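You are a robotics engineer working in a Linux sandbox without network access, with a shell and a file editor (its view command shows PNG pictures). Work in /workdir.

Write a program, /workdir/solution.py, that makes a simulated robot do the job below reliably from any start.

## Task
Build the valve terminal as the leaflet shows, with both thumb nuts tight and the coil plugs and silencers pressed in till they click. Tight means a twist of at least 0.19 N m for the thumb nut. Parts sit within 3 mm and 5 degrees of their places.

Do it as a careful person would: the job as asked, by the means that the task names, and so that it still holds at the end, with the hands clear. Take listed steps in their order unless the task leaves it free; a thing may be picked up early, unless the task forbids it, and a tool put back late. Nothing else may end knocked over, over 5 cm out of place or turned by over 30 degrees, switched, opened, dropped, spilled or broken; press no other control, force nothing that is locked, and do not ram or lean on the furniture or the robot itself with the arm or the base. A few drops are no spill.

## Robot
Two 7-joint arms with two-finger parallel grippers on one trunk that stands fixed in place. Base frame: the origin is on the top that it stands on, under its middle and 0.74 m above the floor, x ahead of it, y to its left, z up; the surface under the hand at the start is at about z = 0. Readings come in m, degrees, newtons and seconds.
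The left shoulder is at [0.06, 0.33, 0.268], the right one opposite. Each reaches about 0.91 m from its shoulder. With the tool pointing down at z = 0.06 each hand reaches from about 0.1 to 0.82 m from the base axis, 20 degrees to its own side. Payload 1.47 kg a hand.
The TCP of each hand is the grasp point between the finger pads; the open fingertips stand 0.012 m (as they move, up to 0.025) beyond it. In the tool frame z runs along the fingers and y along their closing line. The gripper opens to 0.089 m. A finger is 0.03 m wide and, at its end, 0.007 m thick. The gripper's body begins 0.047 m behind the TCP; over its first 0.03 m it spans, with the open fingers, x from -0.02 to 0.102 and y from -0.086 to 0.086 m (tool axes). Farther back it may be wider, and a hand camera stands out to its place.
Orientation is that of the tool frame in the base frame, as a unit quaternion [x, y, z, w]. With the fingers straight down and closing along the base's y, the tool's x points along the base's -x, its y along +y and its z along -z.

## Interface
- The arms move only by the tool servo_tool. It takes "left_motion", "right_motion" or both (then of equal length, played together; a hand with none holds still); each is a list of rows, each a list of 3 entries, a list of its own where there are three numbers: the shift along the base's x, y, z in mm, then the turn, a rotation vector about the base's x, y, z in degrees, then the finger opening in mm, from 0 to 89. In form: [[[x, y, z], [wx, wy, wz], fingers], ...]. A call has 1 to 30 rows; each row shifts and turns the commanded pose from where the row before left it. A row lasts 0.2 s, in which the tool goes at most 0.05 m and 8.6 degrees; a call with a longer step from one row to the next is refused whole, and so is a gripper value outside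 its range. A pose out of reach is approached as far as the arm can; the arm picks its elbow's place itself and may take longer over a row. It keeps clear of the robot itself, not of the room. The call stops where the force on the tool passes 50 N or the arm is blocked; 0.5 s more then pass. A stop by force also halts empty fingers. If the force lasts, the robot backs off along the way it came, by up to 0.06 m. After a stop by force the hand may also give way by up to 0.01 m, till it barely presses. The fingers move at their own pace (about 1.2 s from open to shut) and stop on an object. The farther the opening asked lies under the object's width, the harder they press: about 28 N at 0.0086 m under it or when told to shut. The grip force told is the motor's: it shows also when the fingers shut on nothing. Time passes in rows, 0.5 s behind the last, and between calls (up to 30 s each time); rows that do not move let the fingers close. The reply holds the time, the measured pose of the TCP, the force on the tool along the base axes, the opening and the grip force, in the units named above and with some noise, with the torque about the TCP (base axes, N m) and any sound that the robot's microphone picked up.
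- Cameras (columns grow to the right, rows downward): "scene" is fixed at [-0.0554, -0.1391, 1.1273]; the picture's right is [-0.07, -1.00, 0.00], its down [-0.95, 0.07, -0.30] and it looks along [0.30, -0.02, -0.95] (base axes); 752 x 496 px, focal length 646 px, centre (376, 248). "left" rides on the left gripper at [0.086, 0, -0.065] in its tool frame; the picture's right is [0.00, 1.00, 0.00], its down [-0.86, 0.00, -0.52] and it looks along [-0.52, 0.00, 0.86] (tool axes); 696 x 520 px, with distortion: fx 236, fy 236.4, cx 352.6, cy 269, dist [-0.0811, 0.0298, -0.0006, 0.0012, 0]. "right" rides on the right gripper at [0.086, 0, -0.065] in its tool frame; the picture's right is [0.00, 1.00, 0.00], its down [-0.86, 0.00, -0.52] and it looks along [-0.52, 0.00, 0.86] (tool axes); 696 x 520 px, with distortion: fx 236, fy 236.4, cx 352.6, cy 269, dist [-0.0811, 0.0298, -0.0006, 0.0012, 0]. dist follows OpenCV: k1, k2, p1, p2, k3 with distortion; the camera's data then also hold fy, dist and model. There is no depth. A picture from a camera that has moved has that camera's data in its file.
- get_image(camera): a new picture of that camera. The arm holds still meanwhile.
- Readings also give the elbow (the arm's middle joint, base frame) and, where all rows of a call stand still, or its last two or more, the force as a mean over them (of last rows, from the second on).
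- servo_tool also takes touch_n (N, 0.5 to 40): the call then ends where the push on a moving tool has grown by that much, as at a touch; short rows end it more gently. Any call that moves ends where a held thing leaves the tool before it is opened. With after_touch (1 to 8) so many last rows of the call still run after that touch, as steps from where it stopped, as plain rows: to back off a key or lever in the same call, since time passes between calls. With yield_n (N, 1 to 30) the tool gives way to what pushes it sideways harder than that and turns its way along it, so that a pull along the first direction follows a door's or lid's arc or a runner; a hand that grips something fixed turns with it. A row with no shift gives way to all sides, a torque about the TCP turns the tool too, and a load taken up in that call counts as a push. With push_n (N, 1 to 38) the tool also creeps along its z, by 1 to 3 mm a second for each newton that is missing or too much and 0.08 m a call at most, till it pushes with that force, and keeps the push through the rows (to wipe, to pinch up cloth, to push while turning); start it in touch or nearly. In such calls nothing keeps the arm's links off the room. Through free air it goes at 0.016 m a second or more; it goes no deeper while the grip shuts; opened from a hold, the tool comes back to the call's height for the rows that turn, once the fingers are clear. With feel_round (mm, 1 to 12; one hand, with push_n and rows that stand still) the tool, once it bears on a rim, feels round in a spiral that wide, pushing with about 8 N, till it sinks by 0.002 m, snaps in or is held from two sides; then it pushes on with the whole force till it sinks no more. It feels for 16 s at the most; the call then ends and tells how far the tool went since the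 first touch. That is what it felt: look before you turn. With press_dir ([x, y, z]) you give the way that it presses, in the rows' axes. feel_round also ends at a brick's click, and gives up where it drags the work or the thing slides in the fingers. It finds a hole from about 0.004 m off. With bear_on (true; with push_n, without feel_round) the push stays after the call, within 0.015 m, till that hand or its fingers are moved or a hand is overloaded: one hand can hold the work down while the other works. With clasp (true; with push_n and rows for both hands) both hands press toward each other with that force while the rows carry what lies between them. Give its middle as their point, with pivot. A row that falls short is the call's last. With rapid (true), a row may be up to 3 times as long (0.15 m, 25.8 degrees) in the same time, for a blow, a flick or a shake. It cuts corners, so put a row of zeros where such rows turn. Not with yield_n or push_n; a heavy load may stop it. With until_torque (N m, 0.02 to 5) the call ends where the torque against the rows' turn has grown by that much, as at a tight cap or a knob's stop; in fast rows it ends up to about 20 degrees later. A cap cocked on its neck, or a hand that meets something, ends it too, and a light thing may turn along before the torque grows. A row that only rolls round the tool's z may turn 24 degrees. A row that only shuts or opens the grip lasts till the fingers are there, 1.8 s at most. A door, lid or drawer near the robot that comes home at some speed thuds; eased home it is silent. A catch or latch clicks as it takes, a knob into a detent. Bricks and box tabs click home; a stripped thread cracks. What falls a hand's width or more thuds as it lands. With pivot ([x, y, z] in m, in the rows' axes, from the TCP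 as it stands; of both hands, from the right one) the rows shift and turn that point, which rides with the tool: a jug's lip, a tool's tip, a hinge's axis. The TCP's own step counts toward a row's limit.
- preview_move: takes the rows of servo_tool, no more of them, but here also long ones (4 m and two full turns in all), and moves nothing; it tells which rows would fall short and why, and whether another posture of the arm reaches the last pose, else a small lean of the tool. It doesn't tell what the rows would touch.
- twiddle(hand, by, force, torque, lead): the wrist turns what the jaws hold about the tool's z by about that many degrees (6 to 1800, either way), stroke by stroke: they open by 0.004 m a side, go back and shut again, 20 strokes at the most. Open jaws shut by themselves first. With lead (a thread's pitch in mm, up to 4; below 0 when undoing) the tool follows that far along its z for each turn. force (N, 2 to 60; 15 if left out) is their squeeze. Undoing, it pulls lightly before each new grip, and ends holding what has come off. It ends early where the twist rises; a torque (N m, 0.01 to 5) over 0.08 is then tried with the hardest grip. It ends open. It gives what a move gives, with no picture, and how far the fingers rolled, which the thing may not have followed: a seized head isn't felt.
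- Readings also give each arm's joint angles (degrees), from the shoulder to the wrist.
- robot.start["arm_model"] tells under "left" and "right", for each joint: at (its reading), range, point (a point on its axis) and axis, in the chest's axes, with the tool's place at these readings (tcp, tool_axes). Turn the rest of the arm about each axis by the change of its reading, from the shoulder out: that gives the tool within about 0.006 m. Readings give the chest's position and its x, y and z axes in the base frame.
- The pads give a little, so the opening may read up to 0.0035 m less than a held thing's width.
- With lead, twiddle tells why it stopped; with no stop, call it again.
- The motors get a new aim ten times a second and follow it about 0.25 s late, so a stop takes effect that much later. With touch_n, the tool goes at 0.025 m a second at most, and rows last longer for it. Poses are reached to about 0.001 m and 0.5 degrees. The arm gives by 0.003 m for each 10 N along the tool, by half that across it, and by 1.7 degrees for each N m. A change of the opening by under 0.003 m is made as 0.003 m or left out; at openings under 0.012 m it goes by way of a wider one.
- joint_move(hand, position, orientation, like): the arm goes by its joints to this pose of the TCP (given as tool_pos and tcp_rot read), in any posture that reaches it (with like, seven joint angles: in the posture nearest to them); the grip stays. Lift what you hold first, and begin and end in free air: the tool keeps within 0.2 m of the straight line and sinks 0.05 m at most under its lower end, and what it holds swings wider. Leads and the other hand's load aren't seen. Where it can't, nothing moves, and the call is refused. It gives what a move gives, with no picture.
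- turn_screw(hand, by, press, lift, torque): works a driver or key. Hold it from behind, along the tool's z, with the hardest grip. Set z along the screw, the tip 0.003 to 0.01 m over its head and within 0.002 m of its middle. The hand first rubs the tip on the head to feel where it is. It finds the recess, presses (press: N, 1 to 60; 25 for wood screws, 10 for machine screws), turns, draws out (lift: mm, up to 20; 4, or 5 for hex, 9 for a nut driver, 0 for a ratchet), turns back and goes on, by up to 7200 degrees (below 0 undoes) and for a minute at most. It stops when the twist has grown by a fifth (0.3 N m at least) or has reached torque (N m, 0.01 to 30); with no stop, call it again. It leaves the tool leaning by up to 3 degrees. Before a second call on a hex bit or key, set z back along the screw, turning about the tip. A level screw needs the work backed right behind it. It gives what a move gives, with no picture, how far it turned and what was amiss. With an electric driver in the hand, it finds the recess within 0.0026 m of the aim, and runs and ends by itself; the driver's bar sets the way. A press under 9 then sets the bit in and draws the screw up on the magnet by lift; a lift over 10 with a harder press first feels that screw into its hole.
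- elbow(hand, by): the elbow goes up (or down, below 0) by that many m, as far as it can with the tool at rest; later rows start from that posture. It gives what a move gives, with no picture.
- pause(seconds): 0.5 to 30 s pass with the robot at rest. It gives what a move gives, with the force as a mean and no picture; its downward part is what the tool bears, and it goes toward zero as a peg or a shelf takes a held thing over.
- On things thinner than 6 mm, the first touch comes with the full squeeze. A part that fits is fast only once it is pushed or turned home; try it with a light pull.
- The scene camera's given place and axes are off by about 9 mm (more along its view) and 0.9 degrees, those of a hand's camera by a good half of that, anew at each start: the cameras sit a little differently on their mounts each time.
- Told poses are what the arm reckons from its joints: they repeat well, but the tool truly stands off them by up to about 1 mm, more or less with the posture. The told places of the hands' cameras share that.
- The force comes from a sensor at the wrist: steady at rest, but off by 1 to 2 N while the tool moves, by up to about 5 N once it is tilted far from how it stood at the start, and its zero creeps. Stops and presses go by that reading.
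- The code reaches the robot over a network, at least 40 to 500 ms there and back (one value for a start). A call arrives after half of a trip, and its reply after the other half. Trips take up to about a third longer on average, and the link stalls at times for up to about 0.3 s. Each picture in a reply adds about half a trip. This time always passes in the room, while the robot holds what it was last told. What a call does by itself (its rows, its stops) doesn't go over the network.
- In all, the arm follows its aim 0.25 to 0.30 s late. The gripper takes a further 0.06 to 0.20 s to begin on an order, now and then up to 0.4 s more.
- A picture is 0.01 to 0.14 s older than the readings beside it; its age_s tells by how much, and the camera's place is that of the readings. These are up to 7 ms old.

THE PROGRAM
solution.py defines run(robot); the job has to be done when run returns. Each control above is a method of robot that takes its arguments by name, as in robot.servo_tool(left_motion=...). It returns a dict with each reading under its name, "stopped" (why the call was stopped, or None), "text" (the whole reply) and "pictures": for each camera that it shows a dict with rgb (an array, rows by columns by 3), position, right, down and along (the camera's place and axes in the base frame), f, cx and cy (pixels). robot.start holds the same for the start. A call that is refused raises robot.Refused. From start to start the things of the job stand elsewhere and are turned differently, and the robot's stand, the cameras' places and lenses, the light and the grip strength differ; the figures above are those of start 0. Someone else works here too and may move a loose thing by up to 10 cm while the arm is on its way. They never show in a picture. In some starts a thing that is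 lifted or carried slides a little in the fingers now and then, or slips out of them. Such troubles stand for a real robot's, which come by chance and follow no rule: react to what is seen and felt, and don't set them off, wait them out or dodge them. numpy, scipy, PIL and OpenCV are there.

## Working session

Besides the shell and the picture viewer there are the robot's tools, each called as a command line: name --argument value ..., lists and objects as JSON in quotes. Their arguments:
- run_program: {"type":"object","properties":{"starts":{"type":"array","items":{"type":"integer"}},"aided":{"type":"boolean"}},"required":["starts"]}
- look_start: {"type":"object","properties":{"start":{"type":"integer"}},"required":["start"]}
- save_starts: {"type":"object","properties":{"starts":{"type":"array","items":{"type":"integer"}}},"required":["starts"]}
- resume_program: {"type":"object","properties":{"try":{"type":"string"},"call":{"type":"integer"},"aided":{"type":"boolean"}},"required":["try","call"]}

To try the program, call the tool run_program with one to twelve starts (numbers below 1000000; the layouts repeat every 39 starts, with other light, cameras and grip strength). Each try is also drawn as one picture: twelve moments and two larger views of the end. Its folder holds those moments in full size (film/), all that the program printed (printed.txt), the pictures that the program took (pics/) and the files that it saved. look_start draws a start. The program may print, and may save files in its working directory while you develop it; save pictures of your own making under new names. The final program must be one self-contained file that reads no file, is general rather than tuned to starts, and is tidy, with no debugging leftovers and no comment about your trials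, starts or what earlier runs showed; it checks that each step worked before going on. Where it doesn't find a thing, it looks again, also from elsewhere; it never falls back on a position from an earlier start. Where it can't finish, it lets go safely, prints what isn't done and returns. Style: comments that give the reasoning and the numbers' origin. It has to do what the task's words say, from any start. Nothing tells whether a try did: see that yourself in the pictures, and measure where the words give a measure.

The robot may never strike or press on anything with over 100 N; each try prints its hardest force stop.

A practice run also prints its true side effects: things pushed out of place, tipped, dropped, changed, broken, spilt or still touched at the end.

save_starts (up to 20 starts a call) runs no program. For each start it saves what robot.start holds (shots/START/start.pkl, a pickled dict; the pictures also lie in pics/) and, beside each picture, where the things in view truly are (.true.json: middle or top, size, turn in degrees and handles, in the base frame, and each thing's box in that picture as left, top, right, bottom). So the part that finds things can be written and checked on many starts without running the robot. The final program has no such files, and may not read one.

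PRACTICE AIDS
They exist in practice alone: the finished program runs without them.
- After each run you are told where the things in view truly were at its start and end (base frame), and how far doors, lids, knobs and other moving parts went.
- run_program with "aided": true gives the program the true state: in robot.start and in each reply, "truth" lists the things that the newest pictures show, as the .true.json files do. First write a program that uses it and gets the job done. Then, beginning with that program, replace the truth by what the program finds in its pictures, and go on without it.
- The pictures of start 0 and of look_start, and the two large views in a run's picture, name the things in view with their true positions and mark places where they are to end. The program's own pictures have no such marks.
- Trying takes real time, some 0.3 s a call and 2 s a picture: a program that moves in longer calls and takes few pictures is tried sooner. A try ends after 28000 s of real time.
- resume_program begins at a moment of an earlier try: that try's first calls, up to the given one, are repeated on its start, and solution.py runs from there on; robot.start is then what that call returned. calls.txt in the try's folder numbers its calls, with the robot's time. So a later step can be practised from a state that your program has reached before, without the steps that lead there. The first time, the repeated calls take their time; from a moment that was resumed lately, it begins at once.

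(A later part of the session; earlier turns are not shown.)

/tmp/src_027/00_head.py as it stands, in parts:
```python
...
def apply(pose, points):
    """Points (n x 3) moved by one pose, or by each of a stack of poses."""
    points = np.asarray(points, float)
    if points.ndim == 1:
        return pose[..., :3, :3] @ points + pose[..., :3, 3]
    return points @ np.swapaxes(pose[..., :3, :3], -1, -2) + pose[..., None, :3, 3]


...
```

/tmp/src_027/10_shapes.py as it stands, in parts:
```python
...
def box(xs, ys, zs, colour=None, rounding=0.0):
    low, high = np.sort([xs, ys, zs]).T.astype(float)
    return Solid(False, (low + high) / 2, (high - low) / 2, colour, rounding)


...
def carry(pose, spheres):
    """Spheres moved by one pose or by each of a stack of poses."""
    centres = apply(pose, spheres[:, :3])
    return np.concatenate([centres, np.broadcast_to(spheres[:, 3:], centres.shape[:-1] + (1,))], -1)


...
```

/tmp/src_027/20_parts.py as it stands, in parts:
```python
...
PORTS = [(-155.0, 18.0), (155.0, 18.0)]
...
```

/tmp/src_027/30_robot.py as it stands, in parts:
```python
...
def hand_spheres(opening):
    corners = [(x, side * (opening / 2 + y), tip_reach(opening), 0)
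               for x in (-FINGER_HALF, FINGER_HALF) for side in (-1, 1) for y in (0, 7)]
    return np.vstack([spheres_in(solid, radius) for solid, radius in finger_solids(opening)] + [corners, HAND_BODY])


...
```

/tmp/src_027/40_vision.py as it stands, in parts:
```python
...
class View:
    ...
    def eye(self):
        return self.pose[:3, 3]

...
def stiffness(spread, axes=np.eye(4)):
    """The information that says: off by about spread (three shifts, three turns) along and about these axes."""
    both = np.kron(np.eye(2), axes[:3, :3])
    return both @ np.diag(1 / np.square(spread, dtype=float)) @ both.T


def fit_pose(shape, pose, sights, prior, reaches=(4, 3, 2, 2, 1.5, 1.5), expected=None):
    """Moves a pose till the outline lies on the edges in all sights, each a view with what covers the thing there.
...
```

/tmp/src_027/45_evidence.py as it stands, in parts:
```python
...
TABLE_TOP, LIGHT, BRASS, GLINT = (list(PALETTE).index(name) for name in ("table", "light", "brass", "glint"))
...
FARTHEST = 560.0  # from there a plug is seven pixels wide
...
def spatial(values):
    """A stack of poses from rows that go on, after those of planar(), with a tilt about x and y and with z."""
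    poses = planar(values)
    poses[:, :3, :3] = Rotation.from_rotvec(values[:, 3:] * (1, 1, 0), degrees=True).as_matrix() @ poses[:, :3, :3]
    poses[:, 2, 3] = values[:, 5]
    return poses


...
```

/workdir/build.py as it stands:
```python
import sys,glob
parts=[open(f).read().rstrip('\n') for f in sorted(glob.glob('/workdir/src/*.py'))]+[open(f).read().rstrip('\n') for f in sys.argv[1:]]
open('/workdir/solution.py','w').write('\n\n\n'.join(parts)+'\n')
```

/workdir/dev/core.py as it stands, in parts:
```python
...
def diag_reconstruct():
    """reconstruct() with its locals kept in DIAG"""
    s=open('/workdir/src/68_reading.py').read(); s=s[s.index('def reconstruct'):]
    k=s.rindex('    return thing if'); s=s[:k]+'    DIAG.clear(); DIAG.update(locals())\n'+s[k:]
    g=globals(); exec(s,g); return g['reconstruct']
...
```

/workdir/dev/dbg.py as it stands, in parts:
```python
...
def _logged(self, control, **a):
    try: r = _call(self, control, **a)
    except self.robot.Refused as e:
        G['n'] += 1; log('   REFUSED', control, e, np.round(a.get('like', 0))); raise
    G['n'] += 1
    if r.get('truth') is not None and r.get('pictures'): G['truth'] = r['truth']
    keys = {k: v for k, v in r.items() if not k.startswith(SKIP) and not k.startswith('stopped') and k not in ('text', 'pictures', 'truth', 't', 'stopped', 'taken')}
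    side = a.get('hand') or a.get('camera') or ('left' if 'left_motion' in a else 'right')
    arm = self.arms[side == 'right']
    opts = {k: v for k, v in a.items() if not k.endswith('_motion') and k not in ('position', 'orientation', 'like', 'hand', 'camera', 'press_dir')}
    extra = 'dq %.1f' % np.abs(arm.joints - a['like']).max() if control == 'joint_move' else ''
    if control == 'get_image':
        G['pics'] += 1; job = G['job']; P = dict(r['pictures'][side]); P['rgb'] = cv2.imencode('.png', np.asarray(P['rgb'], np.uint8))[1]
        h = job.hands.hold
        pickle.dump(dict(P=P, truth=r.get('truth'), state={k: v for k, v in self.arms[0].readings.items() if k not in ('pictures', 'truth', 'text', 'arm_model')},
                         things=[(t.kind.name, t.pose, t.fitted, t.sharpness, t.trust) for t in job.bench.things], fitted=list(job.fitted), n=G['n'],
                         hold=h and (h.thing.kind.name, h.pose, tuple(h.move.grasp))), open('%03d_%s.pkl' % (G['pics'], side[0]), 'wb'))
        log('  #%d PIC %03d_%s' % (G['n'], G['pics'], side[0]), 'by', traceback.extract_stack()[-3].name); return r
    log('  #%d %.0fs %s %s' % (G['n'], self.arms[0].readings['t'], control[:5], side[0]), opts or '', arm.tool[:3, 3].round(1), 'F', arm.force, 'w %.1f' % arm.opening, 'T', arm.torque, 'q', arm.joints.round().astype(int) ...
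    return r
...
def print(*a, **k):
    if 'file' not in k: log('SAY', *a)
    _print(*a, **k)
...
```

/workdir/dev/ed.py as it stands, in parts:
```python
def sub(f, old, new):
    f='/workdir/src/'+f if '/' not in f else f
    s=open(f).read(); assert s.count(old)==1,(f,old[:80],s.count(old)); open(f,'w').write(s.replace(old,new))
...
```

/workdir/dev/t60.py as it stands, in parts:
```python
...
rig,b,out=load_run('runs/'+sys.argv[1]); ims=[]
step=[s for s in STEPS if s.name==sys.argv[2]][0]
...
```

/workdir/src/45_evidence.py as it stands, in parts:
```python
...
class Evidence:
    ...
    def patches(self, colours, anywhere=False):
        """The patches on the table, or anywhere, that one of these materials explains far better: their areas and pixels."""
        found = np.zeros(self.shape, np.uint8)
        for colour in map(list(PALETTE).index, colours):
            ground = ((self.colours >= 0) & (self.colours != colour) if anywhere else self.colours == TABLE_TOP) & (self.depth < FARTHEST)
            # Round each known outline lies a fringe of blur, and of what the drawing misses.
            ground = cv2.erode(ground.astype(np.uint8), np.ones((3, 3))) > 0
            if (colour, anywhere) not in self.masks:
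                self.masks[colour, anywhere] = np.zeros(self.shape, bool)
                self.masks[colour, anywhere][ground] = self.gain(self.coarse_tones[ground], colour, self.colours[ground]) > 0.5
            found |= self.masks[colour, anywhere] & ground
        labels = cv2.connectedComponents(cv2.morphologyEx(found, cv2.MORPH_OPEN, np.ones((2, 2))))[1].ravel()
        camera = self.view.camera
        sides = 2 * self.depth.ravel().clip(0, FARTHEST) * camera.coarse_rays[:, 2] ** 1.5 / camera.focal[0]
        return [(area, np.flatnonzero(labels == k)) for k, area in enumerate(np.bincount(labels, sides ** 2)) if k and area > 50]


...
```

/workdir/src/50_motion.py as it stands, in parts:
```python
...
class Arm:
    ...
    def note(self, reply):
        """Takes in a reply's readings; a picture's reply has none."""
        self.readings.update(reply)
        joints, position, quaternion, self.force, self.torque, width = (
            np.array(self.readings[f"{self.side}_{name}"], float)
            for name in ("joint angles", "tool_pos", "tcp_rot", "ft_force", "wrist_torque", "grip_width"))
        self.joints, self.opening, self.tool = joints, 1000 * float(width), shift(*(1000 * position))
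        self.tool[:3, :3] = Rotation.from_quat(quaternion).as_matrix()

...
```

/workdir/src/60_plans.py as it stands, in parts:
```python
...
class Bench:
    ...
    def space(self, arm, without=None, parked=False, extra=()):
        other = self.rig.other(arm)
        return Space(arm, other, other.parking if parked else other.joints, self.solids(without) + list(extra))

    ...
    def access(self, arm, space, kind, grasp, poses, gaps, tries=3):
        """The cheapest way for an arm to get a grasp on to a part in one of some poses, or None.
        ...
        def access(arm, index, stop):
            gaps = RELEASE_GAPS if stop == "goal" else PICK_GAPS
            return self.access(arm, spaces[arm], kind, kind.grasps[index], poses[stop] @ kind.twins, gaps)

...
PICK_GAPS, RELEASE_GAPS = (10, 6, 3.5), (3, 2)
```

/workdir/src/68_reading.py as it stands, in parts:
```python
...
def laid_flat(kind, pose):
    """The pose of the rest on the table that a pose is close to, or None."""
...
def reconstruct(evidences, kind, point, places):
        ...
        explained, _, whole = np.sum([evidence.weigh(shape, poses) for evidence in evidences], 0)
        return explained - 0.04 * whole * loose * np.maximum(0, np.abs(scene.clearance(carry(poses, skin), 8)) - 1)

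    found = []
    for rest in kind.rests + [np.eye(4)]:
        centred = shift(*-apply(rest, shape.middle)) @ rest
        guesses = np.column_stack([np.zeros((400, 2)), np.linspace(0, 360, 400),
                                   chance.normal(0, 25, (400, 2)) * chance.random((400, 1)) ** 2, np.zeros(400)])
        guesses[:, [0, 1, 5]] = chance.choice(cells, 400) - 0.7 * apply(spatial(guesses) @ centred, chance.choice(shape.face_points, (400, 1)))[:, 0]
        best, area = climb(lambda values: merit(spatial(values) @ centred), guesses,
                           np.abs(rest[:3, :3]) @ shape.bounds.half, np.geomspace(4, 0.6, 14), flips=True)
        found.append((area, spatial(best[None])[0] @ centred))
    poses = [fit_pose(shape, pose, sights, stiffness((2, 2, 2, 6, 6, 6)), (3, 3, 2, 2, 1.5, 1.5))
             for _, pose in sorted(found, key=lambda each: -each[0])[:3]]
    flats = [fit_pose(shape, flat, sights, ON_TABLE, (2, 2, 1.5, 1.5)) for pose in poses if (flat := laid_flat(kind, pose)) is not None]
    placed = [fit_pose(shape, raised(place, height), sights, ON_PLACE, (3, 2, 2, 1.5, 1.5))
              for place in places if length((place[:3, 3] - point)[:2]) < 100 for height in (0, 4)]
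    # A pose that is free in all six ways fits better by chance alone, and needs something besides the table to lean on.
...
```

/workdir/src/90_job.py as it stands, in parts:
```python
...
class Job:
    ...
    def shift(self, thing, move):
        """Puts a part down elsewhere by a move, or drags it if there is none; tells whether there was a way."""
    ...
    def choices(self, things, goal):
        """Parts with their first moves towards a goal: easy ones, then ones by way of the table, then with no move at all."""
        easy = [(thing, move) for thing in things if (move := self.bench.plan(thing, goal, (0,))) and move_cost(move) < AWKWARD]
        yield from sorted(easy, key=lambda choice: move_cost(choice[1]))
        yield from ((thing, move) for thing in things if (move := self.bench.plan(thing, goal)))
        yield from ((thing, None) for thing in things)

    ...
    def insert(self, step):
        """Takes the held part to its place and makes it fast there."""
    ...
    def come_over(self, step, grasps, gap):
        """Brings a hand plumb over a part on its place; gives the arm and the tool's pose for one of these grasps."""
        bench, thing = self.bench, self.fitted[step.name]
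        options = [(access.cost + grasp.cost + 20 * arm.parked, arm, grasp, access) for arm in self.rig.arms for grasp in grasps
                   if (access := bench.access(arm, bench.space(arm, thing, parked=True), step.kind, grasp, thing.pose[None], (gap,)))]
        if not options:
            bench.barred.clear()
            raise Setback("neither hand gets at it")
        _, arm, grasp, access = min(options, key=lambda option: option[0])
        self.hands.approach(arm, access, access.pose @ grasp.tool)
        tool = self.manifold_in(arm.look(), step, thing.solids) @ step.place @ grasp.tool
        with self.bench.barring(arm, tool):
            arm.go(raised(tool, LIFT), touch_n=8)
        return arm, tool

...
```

```bash
cd /workdir; cat src/70_lookout.py
```

```text
# ---------------------------------------------------------------- looking about

Viewpoint = namedtuple("Viewpoint", "cost arm joints tool")
Clue = namedtuple("Clue", "weight kind point")  # a place worth studying for a missing part
GRID = np.stack(np.meshgrid(np.arange(-600.0, 601, 20), np.arange(-370.0, 401, 20), [8.0]), -1)[:, :, 0]  # over the table


class Lookout:
    """Takes the pictures, and keeps what the bench knows in step with them."""

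    def __init__(self, bench):
        self.bench, self.rig = bench, bench.rig
        self.sightings, self.sheets, self.latest = [], [], None
        self.upset = set()  # kinds of which a part may have fallen over
        self.clues, self.followed, self.last_loss = [], [], 0 * Z
        self.doubt = np.ones(GRID.shape[:2])  # how much it is worth looking at each cell of the grid

    def viewpoints(self, arm, point, height, ahead):
        """From all round, easy postures with the fingers down that have a point this far below and ahead of the camera."""
        space, mount = self.bench.space(arm, parked=True), arm.camera.told_mount
        place = shift(-ahead, 0, height) @ DOWN @ shift(*-mount[:3, 3])
        tools = np.array([shift(*point) @ turn(yaw * Z) @ place for yaw in range(0, 360, 30)])
        found = []
        for tool in tools[space.for_hand(tools, hand_spheres(WIDEST), FLOOR - MARGIN) > MARGIN + 2]:
            eye = (tool @ mount)[:3, 3]
            if not any(solids.hide(eye, point[None])[0] for solids in (space.room, space.column)):
                joints, cost = arm.reach([tool], space) or (None, np.inf)
                if cost < AWKWARD:  # the arm that is out already saves parking it
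                    found.append(Viewpoint(cost + 10 * (not self.rig.other(arm).parked), arm, joints, tool))
        return found

    def visit(self, options, cost=lambda option: option.cost):
        """Takes a picture from the best viewpoint that the arm gets to; gives the view, or None."""
        for option in sorted(options, key=cost)[:4]:
            try:
                self.bench.send(option.arm, option.joints, opening=WIDEST)
                return option.arm.look()
            except Setback:
                continue
        return None

    # ------------------------------------------------ the fixed scene

    def sight(self, view):
        """Measures the manifold in a picture and adjusts it, and the cameras, to all measures so far."""
        if sighting := sight_manifold(view, self.bench.manifold):
            self.sightings.append(sighting)
            self.bench.manifold = calibrate([arm.camera for arm in self.rig.arms], self.sightings)

    def begin(self):
        """Finds the manifold, has each camera see it from all sides to learn where that camera sits, and reads these views."""
        bench, views = self.bench, [arm.view_of(self.rig.robot.start) for arm in self.rig.arms]
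        for view in views:
            self.sight(view)
        if bench.manifold is None:
            self.seek_manifold()
        bench.fixtures = [(bench.manifold, solid) for solid in SURROUNDINGS]
        bench.fixtures += [(bench.manifold @ pose, solid) for pose, solid in LEAFLET_ZONE]
        for arm in self.rig.arms:
            arm.choose_parking(bench.space(arm, parked=True))
        for arm in self.rig.arms[::-1]:
            options = [option for x in (-45, 45) for option in self.viewpoints(arm, apply(bench.manifold, (x, 0, 45)), 210, 100)]
            for _ in range(7):
                if sum(sighting.view.camera is arm.camera for sighting in self.sightings) > 3:
                    break
                taken = np.array([view.tool for view in views if view.camera is arm.camera])

                def sameness(option):
                    steps = difference(taken, np.broadcast_to(option.tool, taken.shape))
                    return option.cost - (0.1 * length(steps[:, :2]).clip(0, 150) + 0.6 * length(steps[:, 3:]).clip(0, 70)).min()

                if view := self.visit(options, sameness):
                    views.append(view)
                    self.sight(view)
        self.find_leaflet(views)
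        for view in views[2:]:
            self.observe(view)

    def seek_manifold(self):
        """Looks for the manifold from well above the leaflet, over the middle of each arm's reach."""
        for arm, y, yaw in itertools.product(self.rig.arms, (0, 150, -150), (0, 40, -40)):
            tool = shift(300, y, 400) @ turn(yaw * Z) @ DOWN
            posture = arm.reach([tool], self.bench.space(arm, parked=True))
            if view := posture and self.visit([Viewpoint(posture.cost, arm, posture.joints, tool)]):
                self.sight(view)
            if self.bench.manifold is not None:
                return
        raise Setback("the manifold is nowhere to be seen")

    def find_leaflet(self, views):
        """Fits the leaflet to where paper hides the table, and keeps the arms off its true place from then on."""
        bench, samples = self.bench, []
        for view in views:
            evidence = self.evidence(view, [])
            pixels = np.flatnonzero(evidence.colours == TABLE_TOP)[::17]
            gains = evidence.gain(evidence.coarse_tones.reshape(-1, 3)[pixels], LIGHT, TABLE_TOP)
            samples.append((view.eye, evidence.rays[pixels], gains))

        def paper(values):
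            tents = [Obstacles(leaflet(pose)[1:]) for pose in bench.manifold @ planar(values)]
            return np.array([sum(gains[tent.cast(eye, rays)[1] >= 0].sum() for eye, rays, gains in samples) for tent in tents])

        guesses = np.array(list(itertools.product(range(-150, 151, 60), range(215, 320, 25), range(-16, 17, 8))), float)
        best, _ = climb(paper, guesses, np.array([210, 100]), steps=(10, 6, 4, 3, 2, 1))
        self.sheets = leaflet(bench.manifold @ planar(best[None])[0], grown=8)
        bench.fixtures = [(bench.manifold, solid) for solid in SURROUNDINGS] + self.sheets

    # ------------------------------------------------ the parts

    def scene(self, things):
        """What a camera has before it besides its own hand, the table first: the fixed scene, the robot, and these things."""
        posed = [(self.bench.manifold, solid) for solid in [TABLE] + MANIFOLD.solids] + self.sheets
        return posed + self.bench.body + [solid for thing in things for solid in thing.solids]

    def evidence(self, view, things):
        return Evidence(view, self.scene(things) + view.hand(2.5))

    def cover(self, view, thing, grown):
        """All that may hide a part in a picture."""
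        return Obstacles(self.scene(other for other in self.bench.things if other is not thing) + view.hand(grown))

    def covered(self, camera, tool, opening=WIDEST):
        """Which cells of the grid a camera sees from this pose of its hand, near enough to be sure of a plug."""
        eye, cells = tool @ camera.mount, apply(self.bench.manifold, GRID.reshape(-1, 3))
        seen = camera.shows(camera.pixels(apply(inverse(eye), cells)), 15) & (length(cells - eye[:3, 3]) < 450)
        cover = Obstacles(self.scene(self.bench.things) + hand_in_view(tool, opening, 2.5))
        seen[seen] = ~cover.hide(eye[:3, 3], cells[seen], grown=3)
        return seen.reshape(GRID.shape[:2])

    def observe(self, view):
        """Reads a picture: a part that it gainsays, or shows much better than before, is found anew."""
        things, self.latest = self.bench.things, view
        evidence, doubted = self.evidence(view, [thing for thing in things if thing.fitted]), {}
        for thing in sorted((thing for thing in things if not thing.fitted), key=lambda thing: length(thing.middle - view.eye)):
            seen = evidence.appraise(thing.kind.shape, thing.pose)
            judged = seen.share > 0.4 and length(thing.middle - view.eye) < FARTHEST - 60
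            if judged and (seen.fit < 0.1 or seen.sharpness > 1.25 * thing.sharpness):
                doubted[thing] = seen.fit
            else:
                evidence.paint(thing.solids)
        wanted = {kind for kind in KINDS if sum(thing.kind is kind and thing.fitted for thing in things) < kind.count}
        fresh = detect(evidence, wanted, self.upset, doubted)
        taken = Obstacles(solid for thing in fresh for solid in thing.solids)
        for thing, fit in doubted.items():
            if fit < 0 or taken.clearance(carry(thing.pose, thing.kind.spheres)) < -3:
                things.remove(thing)
                self.suspect(thing.middle, 0.3 * (fit < 0))
        for thing in fresh:
            same = [old for old in doubted if old.kind is thing.kind and np.less(thing.gap_to(old.pose), (6, 20)).all()]
            thing.unsure = same[0].unsure if same else thing.kind in self.upset
        things += fresh
        for kind in KINDS:  # where there seem to be too many, the least sure are old places or illusions
            ranked = sorted((thing for thing in things if thing.kind is kind),
                            key=lambda thing: -thing.trust - 9 * thing.fitted - 4 * thing.studied - 0.5 * (thing in fresh))
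            for thing in ranked[kind.count:]:
                things.remove(thing)
        self.doubt[self.covered(view.camera, view.tool, view.opening)] *= 0.15
        for kind in filter(self.bench.missing, self.upset):
            for area, patch in evidence.patches([TELLTALE[kind]], anywhere=True):
                point = view.eye + unit(evidence.rays[patch].mean(0)) * (np.median(evidence.depth.ravel()[patch]) - 15)
                self.clues.append(Clue(min(area, 400) / (100 + length(point - self.last_loss)), kind, point))

    def confirm(self, view, thing):
        """Whether a picture shows a part within a few mm of where it is thought to be; its pose is refined on the way."""
        return refine(view, thing, self.cover(view, thing, 0), stiffness((1.5, 1.5, 0.3, 0.2, 0.2, 3))) > 0.33

    def miss(self, kind, point):
        """Notes that a part was lost at a point; falling, it may have pushed others."""
        for thing in self.bench.things:
            if length(thing.middle - point) < 200 and not thing.studied:
                thing.sharpness = 0
        self.upset.add(kind)
        self.suspect(point, 3)
        self.clues, self.followed, self.last_loss = [Clue(0, kind, point)], [], point

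    def suspect(self, point, weight=1.0):
        """Makes the next search begin round this point."""
        self.doubt += weight * np.exp(-0.5 * (length((apply(self.bench.manifold, GRID) - point)[..., :2]) / 90) ** 2)

    def search(self):
        """Takes and reads one more picture, of the part of the table that is most in doubt."""
        bench, cells = self.bench, apply(self.bench.manifold, GRID)
        body = Obstacles(self.scene(bench.things)[1:])
        free = body.clearance(np.dstack([cells, np.zeros(cells.shape[:2])])[..., None, :]) > 8
        # Parts are laid out within reach, and seldom behind the leaflet or at the table's rim.
        worth = free * np.exp(-(length(GRID[..., :2] / (560, 330)) / 1.1) ** 4)
        for _ in range(8):
            most = cv2.GaussianBlur(self.doubt * worth, (0, 0), 3) * free
            point = cells.reshape(-1, 3)[most.argmax()]
            options = [option for arm in self.rig.arms for height, ahead in ((250, 70), (230, 210))
                       for option in self.viewpoints(arm, point, height, ahead)]
            stake = (self.doubt * worth * (length(cells - point) < 300)).sum()
            view = self.visit(options, lambda option: option.cost
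                              - 80 * (self.doubt * worth)[self.covered(option.arm.camera, option.tool)].sum() / stake)
            self.doubt[length(cells - point) < 70] *= 0.3
            if view:
                return self.observe(view)
        raise Setback("the arms find no place to look from")

    def survey(self):
        """Looks about till the whole kit is known, so that no hand comes down on a part unseen."""
        for _ in range(10):
            if any(map(self.bench.missing, KINDS)):
                self.search()

    def find(self, kind):
        """The loose parts of a kind; one that is missing is searched for first, as it may lie in the way."""
        for count in range(32):
            if not self.bench.missing(kind):
                break
            if count == 7:  # the terminal itself has the best hiding places
                self.upset.add(kind)
                self.clues += [Clue(0, kind, apply(self.bench.manifold, (x, 0, 70))) for x in (0, -130, 130)]
            clues = [clue for clue in self.clues if clue.kind is kind and all(length(clue.point - point) > 45 for point in self.followed)]
            if clues and count % 2 == 0:
                self.followed.append(max(clues, key=lambda clue: clue.weight).point)
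                self.study(kind, self.followed[-1])
            else:
                self.search()
        if not self.bench.loose(kind):
            raise Setback(f"no {kind.name} is to be found")
        return self.bench.loose(kind)

    def study(self, kind, point):
        """Takes pictures of a point from three sides, and finds the part of a kind that is missing or unsure there."""
        options = [option for arm in self.rig.arms for height, ahead in ((165, 70), (160, 135), (240, 120))
                   for option in self.viewpoints(arm, point, height, ahead)]
        views, close = [], [self.latest] if length(self.latest.eye - point) < 200 else []

        def sameness(option):
            line = (option.tool @ option.arm.camera.mount)[:3, 3] - point
            apart = min([length(unit(line) - unit(view.eye - point)) for view in views] + [0.9])
            return option.cost + 0.15 * length(line) - 80 * apart + 15 * bool(views and option.arm.camera is not views[-1].camera)

        for _ in range(3):
            if view := self.visit(options, sameness):
                views.append(view)
                self.observe(view)
        # What single pictures have made of it gives way to what they show together.
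        guesses = [thing for thing in self.bench.loose(kind) if thing.unsure and length((thing.middle - point)[:2]) < 60]
        guess = min(guesses, key=lambda thing: length(thing.middle - point), default=None)
        others = [thing for thing in self.bench.things if thing is not guess]
        if views and (guess or self.bench.missing(kind)):
            evidences = [self.evidence(view, others) for view in views + close]
            places = [self.bench.manifold @ step.place for step in STEPS if step.kind is kind]
            if found := reconstruct(evidences, kind, guess.middle if guess else point, places):
                self.bench.things[:] = others + [found]
        if guess:
            guess.sharpness, guess.unsure = 0, False

    def inspect(self, thing):
        """Looks closely at a part that is unsure, or was only seen from afar; tells whether it did."""
        point = np.append(thing.middle[:2], apply(thing.pose, thing.kind.shape.edge_points)[:, 2].max() + 3)
        if thing.unsure:
            self.study(thing.kind, point)
            return True
        if thing.sharpness > 0.7 or thing.inspected:
            return False
        thing.inspected = True
        for height, ahead in ((165, 70), (190, 150), (260, 60)):
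            if view := self.visit([option for arm in self.rig.arms for option in self.viewpoints(arm, point, height, ahead)]):
                self.observe(view)
                return True
        return False
```

```bash
cd /workdir; export OMP_NUM_THREADS=1; python build.py; python - <<'E'
import ast,re,collections
s=open('solution.py').read(); t=ast.parse(s)
defs=set()
for n in ast.walk(t):
    if isinstance(n,(ast.FunctionDef,ast.ClassDef)): defs.add(n.name)
    if isinstance(n,ast.Name) and isinstance(n.ctx,ast.Store): defs.add(n.id)
    if isinstance(n,ast.Attribute) and isinstance(n.ctx,ast.Store): defs.add(n.attr)
    if isinstance(n,ast.arg): defs.add(n.arg)
    if isinstance(n,ast.alias): defs.add(n.asname or n.name)
used=set()
for n in ast.walk(t):
    if isinstance(n,ast.Name) and isinstance(n.ctx,ast.Load): used.add(n.id)
    if isinstance(n,ast.Attribute) and isinstance(n.ctx,ast.Load): used.add(n.attr)
print(sorted(defs-used))
# per-function unused locals
for f in ast.walk(t):
    if isinstance(f,ast.FunctionDef):
        st={n.id for n in ast.walk(f) if isinstance(n,ast.Name) and isinstance(n.ctx,ast.Store)}|{a.arg for a in f.args.args}
        ld={n.id for n in ast.walk(f) if isinstance(n,ast.Name) and isinstance(n.ctx,ast.Load)}
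        if st-ld-{'_','self'}: print(f.name,st-ld-{'_','self'})
L=s.split('\n'); print(len(L),len(s),collections.Counter(len(l)//10*10 for l in L if len(l)>=120))
print([ (i+1,len(l)) for i,l in enumerate(L) if len(l)>138])
E
ls runs | sed 's/.*_start//' | sort -n | uniq | tr '\n' ' '; python build.py dev/dbg.py; python -c "import solution"
```

```text
['_', '__init__', 'run', 'torque']
2425 135838 Counter({120: 93, 130: 28, 140: 2})
[(1347, 139), (1614, 149), (2106, 140)]
0 1 2 3 4 5 6 7 8 9 11 12 13 15 16 17 18 39 40 41 42 43 44 45 46 47 48 49 50 51 52 53 54 55 56 57 58 92 93 94 
```

```bash
cd /workdir; export OMP_NUM_THREADS=1; python - <<'E'
import sys; sys.path.insert(0,'dev')
from ed import *
sub('50_motion.py','''        joints, position, quaternion, self.force, self.torque, width = (
            np.array(self.readings[f"{self.side}_{name}"], float)
            for name in ("joint angles", "tool_pos", "tcp_rot", "ft_force", "wrist_torque", "grip_width"))
        self.joints, self.opening, self.tool = joints, 1000 * float(width), shift(*(1000 * position))
''','''        self.joints, position, quaternion, self.force, width = (
            np.array(self.readings[f"{self.side}_{name}"], float)
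            for name in ("joint angles", "tool_pos", "tcp_rot", "ft_force", "grip_width"))
        self.opening, self.tool = 1000 * float(width), shift(*(1000 * position))
''')
sub('dev/dbg.py',"'T', arm.torque,","'T', np.array(arm.readings[side + '_wrist_torque']),")
sub('68_reading.py','''        guesses[:, [0, 1, 5]] = chance.choice(cells, 400) - 0.7 * apply(spatial(guesses) @ centred, chance.choice(shape.face_points, (400, 1)))[:, 0]
''','''        spots = chance.choice(cells, 400)
        points = apply(spatial(guesses) @ centred, chance.choice(shape.face_points, (400, 1)))[:, 0]
        guesses[:, [0, 1, 5]] = spots - 0.7 * points
''')
E
python build.py; awk 'length>132{print FILENAME":"FNR": "$0}' src/*.py
```

```text
src/20_parts.py:61: LEAFLET_ZONE = [(shift(y=100) @ turn(-20 * X), box((-370, 370), (0, 40), (0, 285))), (np.eye(4), box((-370, 370), (200, 415), (0, 268)))]
src/45_evidence.py:86:             ground = ((self.colours >= 0) & (self.colours != colour) if anywhere else self.colours == TABLE_TOP) & (self.depth < FARTHEST)
src/50_motion.py:80:         for target, (first, second) in zip(itertools.chain([goal], detours), itertools.cycle([(outward, homeward), (homeward, outward)])):
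src/50_motion.py:102:         targets[:, :3, 3] = tools[0, :3, 3] + shares * (tools[1] - tools[0])[:3, 3] + 50 * Z + boldness * chance.normal(0, 60, (150, 3))
src/50_motion.py:236:                 cramp = np.maximum(0, [30 - spare, 35 - room, 30 - joints[:, 5], joints[:, 3] - 165, np.abs(joints[:, 1]) - 70]).sum(0)
src/55_grasps.py:71:         placed = [carry(np.array(self.rests)[:, None] @ self.twins @ grasp.tool, hand_spheres(grasp.width)) for grasp in self.grasps]
src/60_plans.py:134:             """The first move of a way with so many put-downs, on which nothing but the first pick is more awkward than the limit."""
src/60_plans.py:184:         ways = (self.access(arm, space, kind, grasp, thing.pose @ kind.twins, PICK_GAPS) for grasp in kind.grasps for arm, space in spaces)
src/65_manifold.py:16:             sides = np.array([np.roll(deck, at + side, 1) - np.roll(gasket, at, 1) for at in range(-24, 25, 12) for side in (-6, 6)])
src/68_reading.py:121:     votes = sum(np.max([evidence.judge(apply(inverse(evidence.view.pose), cells), colour)[1] for colour in set(shape.face_colours)], 0)
src/68_reading.py:144:     flats = [fit_pose(shape, flat, sights, ON_TABLE, (2, 2, 1.5, 1.5)) for pose in poses if (flat := laid_flat(kind, pose)) is not None]
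src/70_lookout.py:214:             clues = [clue for clue in self.clues if clue.kind is kind and all(length(clue.point - point) > 45 for point in self.followed)]
src/90_job.py:15: STEPS += [Step(f"{side} silencer", MUFFLER, shift(x, y, PORT_TOP - STEM), STEM, 1.5, 8.5) for side, (x, y) in zip(("left", "right"), PORTS)]
src/90_job.py:128:         for thing, move in itertools.chain(self.choices([thing for thing in things if thing.studied], goal), self.choices(things, goal)):
src/90_job.py:159:         return fit_pose(shape, self.bench.manifold, [(view, cover)], stiffness((0.8, 0.8, 0.5, 0.15, 0.15, 0.15)), (5, 4, 3, 2, 1.5, 1.5))
src/90_job.py:258:                    if (access := bench.access(arm, bench.space(arm, thing, parked=True), step.kind, grasp, thing.pose[None], (gap,)))]
```

```bash
cd /workdir; export OMP_NUM_THREADS=1; python - <<'E'
import sys; sys.path.insert(0,'dev')
from ed import *
sub('20_parts.py','''(0, 40), (0, 285))), (np.eye(4), box(''','''(0, 40), (0, 285))),
                (np.eye(4), box(''')
sub('45_evidence.py','''            ground = ((self.colours >= 0) & (self.colours != colour) if anywhere else self.colours == TABLE_TOP) & (self.depth < FARTHEST)
''','''            ground = (self.colours >= 0) & (self.colours != colour) if anywhere else self.colours == TABLE_TOP
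''')
sub('45_evidence.py','''cv2.erode(ground.astype(np.uint8), np.ones((3, 3))) > 0''','''cv2.erode(np.uint8(ground & (self.depth < FARTHEST)), np.ones((3, 3))) > 0''')
sub('50_motion.py','''        for target, (first, second) in zip(itertools.chain([goal], detours), itertools.cycle([(outward, homeward), (homeward, outward)])):
''','''        turns = itertools.cycle([(outward, homeward), (homeward, outward)])
        for target, (first, second) in zip(itertools.chain([goal], detours), turns):
''')
sub('50_motion.py','''        targets[:, :3, 3] = tools[0, :3, 3] + shares * (tools[1] - tools[0])[:3, 3] + 50 * Z + boldness * chance.normal(0, 60, (150, 3))
''','''        on_line = tools[0, :3, 3] + shares * (tools[1] - tools[0])[:3, 3]
        targets[:, :3, 3] = on_line + 50 * Z + boldness * chance.normal(0, 60, (150, 3))
''')
sub('50_motion.py','''                cramp = np.maximum(0, [30 - spare, 35 - room, 30 - joints[:, 5], joints[:, 3] - 165, np.abs(joints[:, 1]) - 70]).sum(0)
                cost = cost + cramp / len(targets)
''','''                cramps = [30 - spare, 35 - room, 30 - joints[:, 5], joints[:, 3] - 165, np.abs(joints[:, 1]) - 70]
                cost = cost + np.maximum(0, cramps).sum(0) / len(targets)
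''')
sub('55_grasps.py','''        placed = [carry(np.array(self.rests)[:, None] @ self.twins @ grasp.tool, hand_spheres(grasp.width)) for grasp in self.grasps]
''','''        lying = np.array(self.rests)[:, None] @ self.twins
        placed = [carry(lying @ grasp.tool, hand_spheres(grasp.width)) for grasp in self.grasps]
''')
sub('60_plans.py','''"""The first move of a way with so many put-downs, on which nothing but the first pick is more awkward than the limit."""''','''"""The first move of a way with so many put-downs, on which only the first pick may cost more than the limit."""''')
sub('60_plans.py','''thing.pose @ kind.twins, PICK_GAPS) for grasp in kind.grasps for arm, space in spaces)''','''thing.pose @ kind.twins, PICK_GAPS)
                for grasp in kind.grasps for arm, space in spaces)''')
sub('65_manifold.py','''np.roll(gasket, at, 1) for at in range(-24, 25, 12) for side in (-6, 6)])''','''np.roll(gasket, at, 1)
                              for at in range(-24, 25, 12) for side in (-6, 6)])''')
sub('68_reading.py','''cells), colour)[1] for colour in set(shape.face_colours)], 0)
                for evidence in evidences)''','''cells), colour)[1]
                        for colour in set(shape.face_colours)], 0) for evidence in evidences)''')
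sub('68_reading.py','''(2, 2, 1.5, 1.5)) for pose in poses if (flat := laid_flat(kind, pose)) is not None]''','''(2, 2, 1.5, 1.5))
             for pose in poses if (flat := laid_flat(kind, pose)) is not None]''')
sub('70_lookout.py','''            clues = [clue for clue in self.clues if clue.kind is kind and all(''','''            clues = [clue for clue in self.clues
                     if clue.kind is kind and all(''')
sub('90_job.py','''STEM, 1.5, 8.5) for side, (x, y) in zip(("left", "right"), PORTS)]''','''STEM, 1.5, 8.5)
          for side, (x, y) in zip(("left", "right"), PORTS)]''')
sub('90_job.py','''        for thing, move in itertools.chain(self.choices([thing for thing in things if thing.studied], goal), self.choices(things, goal)):
''','''        fallen = [thing for thing in things if thing.studied]
        for thing, move in itertools.chain(self.choices(fallen, goal), self.choices(things, goal)):
''')
sub('90_job.py','''        return fit_pose(shape, self.bench.manifold, [(view, cover)], stiffness((0.8, 0.8, 0.5, 0.15, 0.15, 0.15)), (5, 4, 3, 2, 1.5, 1.5))
''','''        prior = stiffness((0.8, 0.8, 0.5, 0.15, 0.15, 0.15))
        return fit_pose(shape, self.bench.manifold, [(view, cover)], prior, (5, 4, 3, 2, 1.5, 1.5))
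''')
sub('90_job.py','''        options = [(access.cost + grasp.cost + 20 * arm.parked, arm, grasp, access) for arm in self.rig.arms for grasp in grasps
                   if (access := bench.access(arm, bench.space(arm, thing, parked=True), step.kind, grasp, thing.pose[None], (gap,)))]
''','''        spaces = {arm: bench.space(arm, thing, parked=True) for arm in self.rig.arms}
        options = [(access.cost + grasp.cost + 20 * arm.parked, arm, grasp, access) for arm in spaces for grasp in grasps
                   if (access := bench.access(arm, spaces[arm], step.kind, grasp, thing.pose[None], (gap,)))]
''')
E
python build.py dev/dbg.py; python -c "import solution"; cp -r src /tmp/src_030; grep -n "^def \|sys.argv" dev/t60.py dev/t61.py | head; (timeout 300 python dev/simplan.py fall "range(4,6)" 1 2>&1 | tail -10); (timeout 200 python dev/t61.py 028_start92 2>&1 | tail -5 | cut -c1-250)
```

```text
dev/t60.py:3:rig,b,out=load_run('runs/'+sys.argv[1]); ims=[]
dev/t60.py:4:step=[s for s in STEPS if s.name==sys.argv[2]][0]
dev/t60.py:5:for pic in sys.argv[3:]:
dev/t61.py:6:def mk(t):
dev/t61.py:8:for run in sys.argv[1:]:
4 5 blanking block in station 4 rest 3 [358. 332.  15.] [-262.   59.   15.] True ['l> 20+1+9', 'r> 20+7+9', 'l 0+2+17'] 9.2s
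4 5 left thumb nut rest 2 [182. -48.   9.] [ 118. -119.    9.] True ['r> 20+25+20', 'r> 20+3+10', 'l 0+2+17'] 41.9s
4 5 coil plug in station 1 rest 2 [ 214. -282.   14.] [352. -88.  14.] True ['l> 19+3+5', 'r 3+22+12'] 25.9s
5 6 white valve in station 3 rest 1 [426.  11.  11.] [-242.  125.   11.] True ['l> 17+1+2', 'l> 24+2+8', 'l 0+1+18'] 2.9s
5 6 blanking block in station 4 rest 3 [ -4. 139.  15.] [-370. -305.   15.] True ['l> 20+24+7', 'l> 20+2+10', 'l 0+2+24'] 5.1s
5 6 coil plug in station 5 rest 2 [ 155. -804.   13.] [ 573. -144.   13.] True ['r> 19+1+10', 'r> 12+1+1', 'r 0+8+6'] 5.6s
n 27 fail 0 moves Counter({2: 12, 3: 8, 1: 7}) flipped 0 noroute 0 time 8.8 max 41.9
leeways Counter({70: 51, inf: 2, 150: 1}) height pct [147.56 175.66 396.43 805.  ] len [ 337.15  637.59 1043.82 1839.98] time [ 0.27  1.1   8.32 10.79]
blue valve inf 566 1258 10s [ 66. -25.  76. 163. -18.  69. 145.] [ 52. -23.   3. 162.  29.  62.  36.]
thumb nut inf 805 1840 7s [ 87. -22.  69. 165. -24.  68. 147.] [ 76.  -5.  -9. 149.  52.  35.  69.]
```

```bash
cd /workdir; export OMP_NUM_THREADS=1; grep -l STUDY runs/028_*/log.txt; (timeout 280 python -u dev/t61.py 028_start41 2>&1 | head -3 | cut -c1-250); diff <(cat /tmp/src_027/90_job.py) src/90_job.py | wc -l
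```

```text
runs/028_start41/log.txt
runs/028_start42/log.txt
runs/028_start43/log.txt
runs/028_start44/log.txt
runs/028_start50/log.txt
runs/028_start51/log.txt
runs/028_start52/log.txt
runs/028_start93/log.txt
runs/028_start94/log.txt
41 blue valve [230. 259.  30.] ok [231. 259.  30.] up [-0. -0.  1.] err (array([0.3, 0.1, 0.4]), 0) best 4 placed 0 [4096. 3186.  923. 4861. 4873. 1456.] | was (array([230.7, 258.9,  29.6]), 'up', arr
41 blue valve [230. 259.  30.] ok [231. 259.  30.] up [-0. -0.  1.] err (array([0.3, 0.4, 0.4]), 0) best 3 placed 0 [5429. 5381. 1101. 6130. 6130. 1969.] | was (array([230.7, 258.6,  29.6]), 'up', arr
41 clamp bar [288.  70.  69.] ok [289.  69.  66.] up [ 0.   -0.01  1.  ] err (array([-0.4,  0.2, -0.9]), 0) best 2 placed 2 [10090. 10582. 12548. 12337.] | was (array([289.4,  68.8,  65.9]), 'up', arr
102
```

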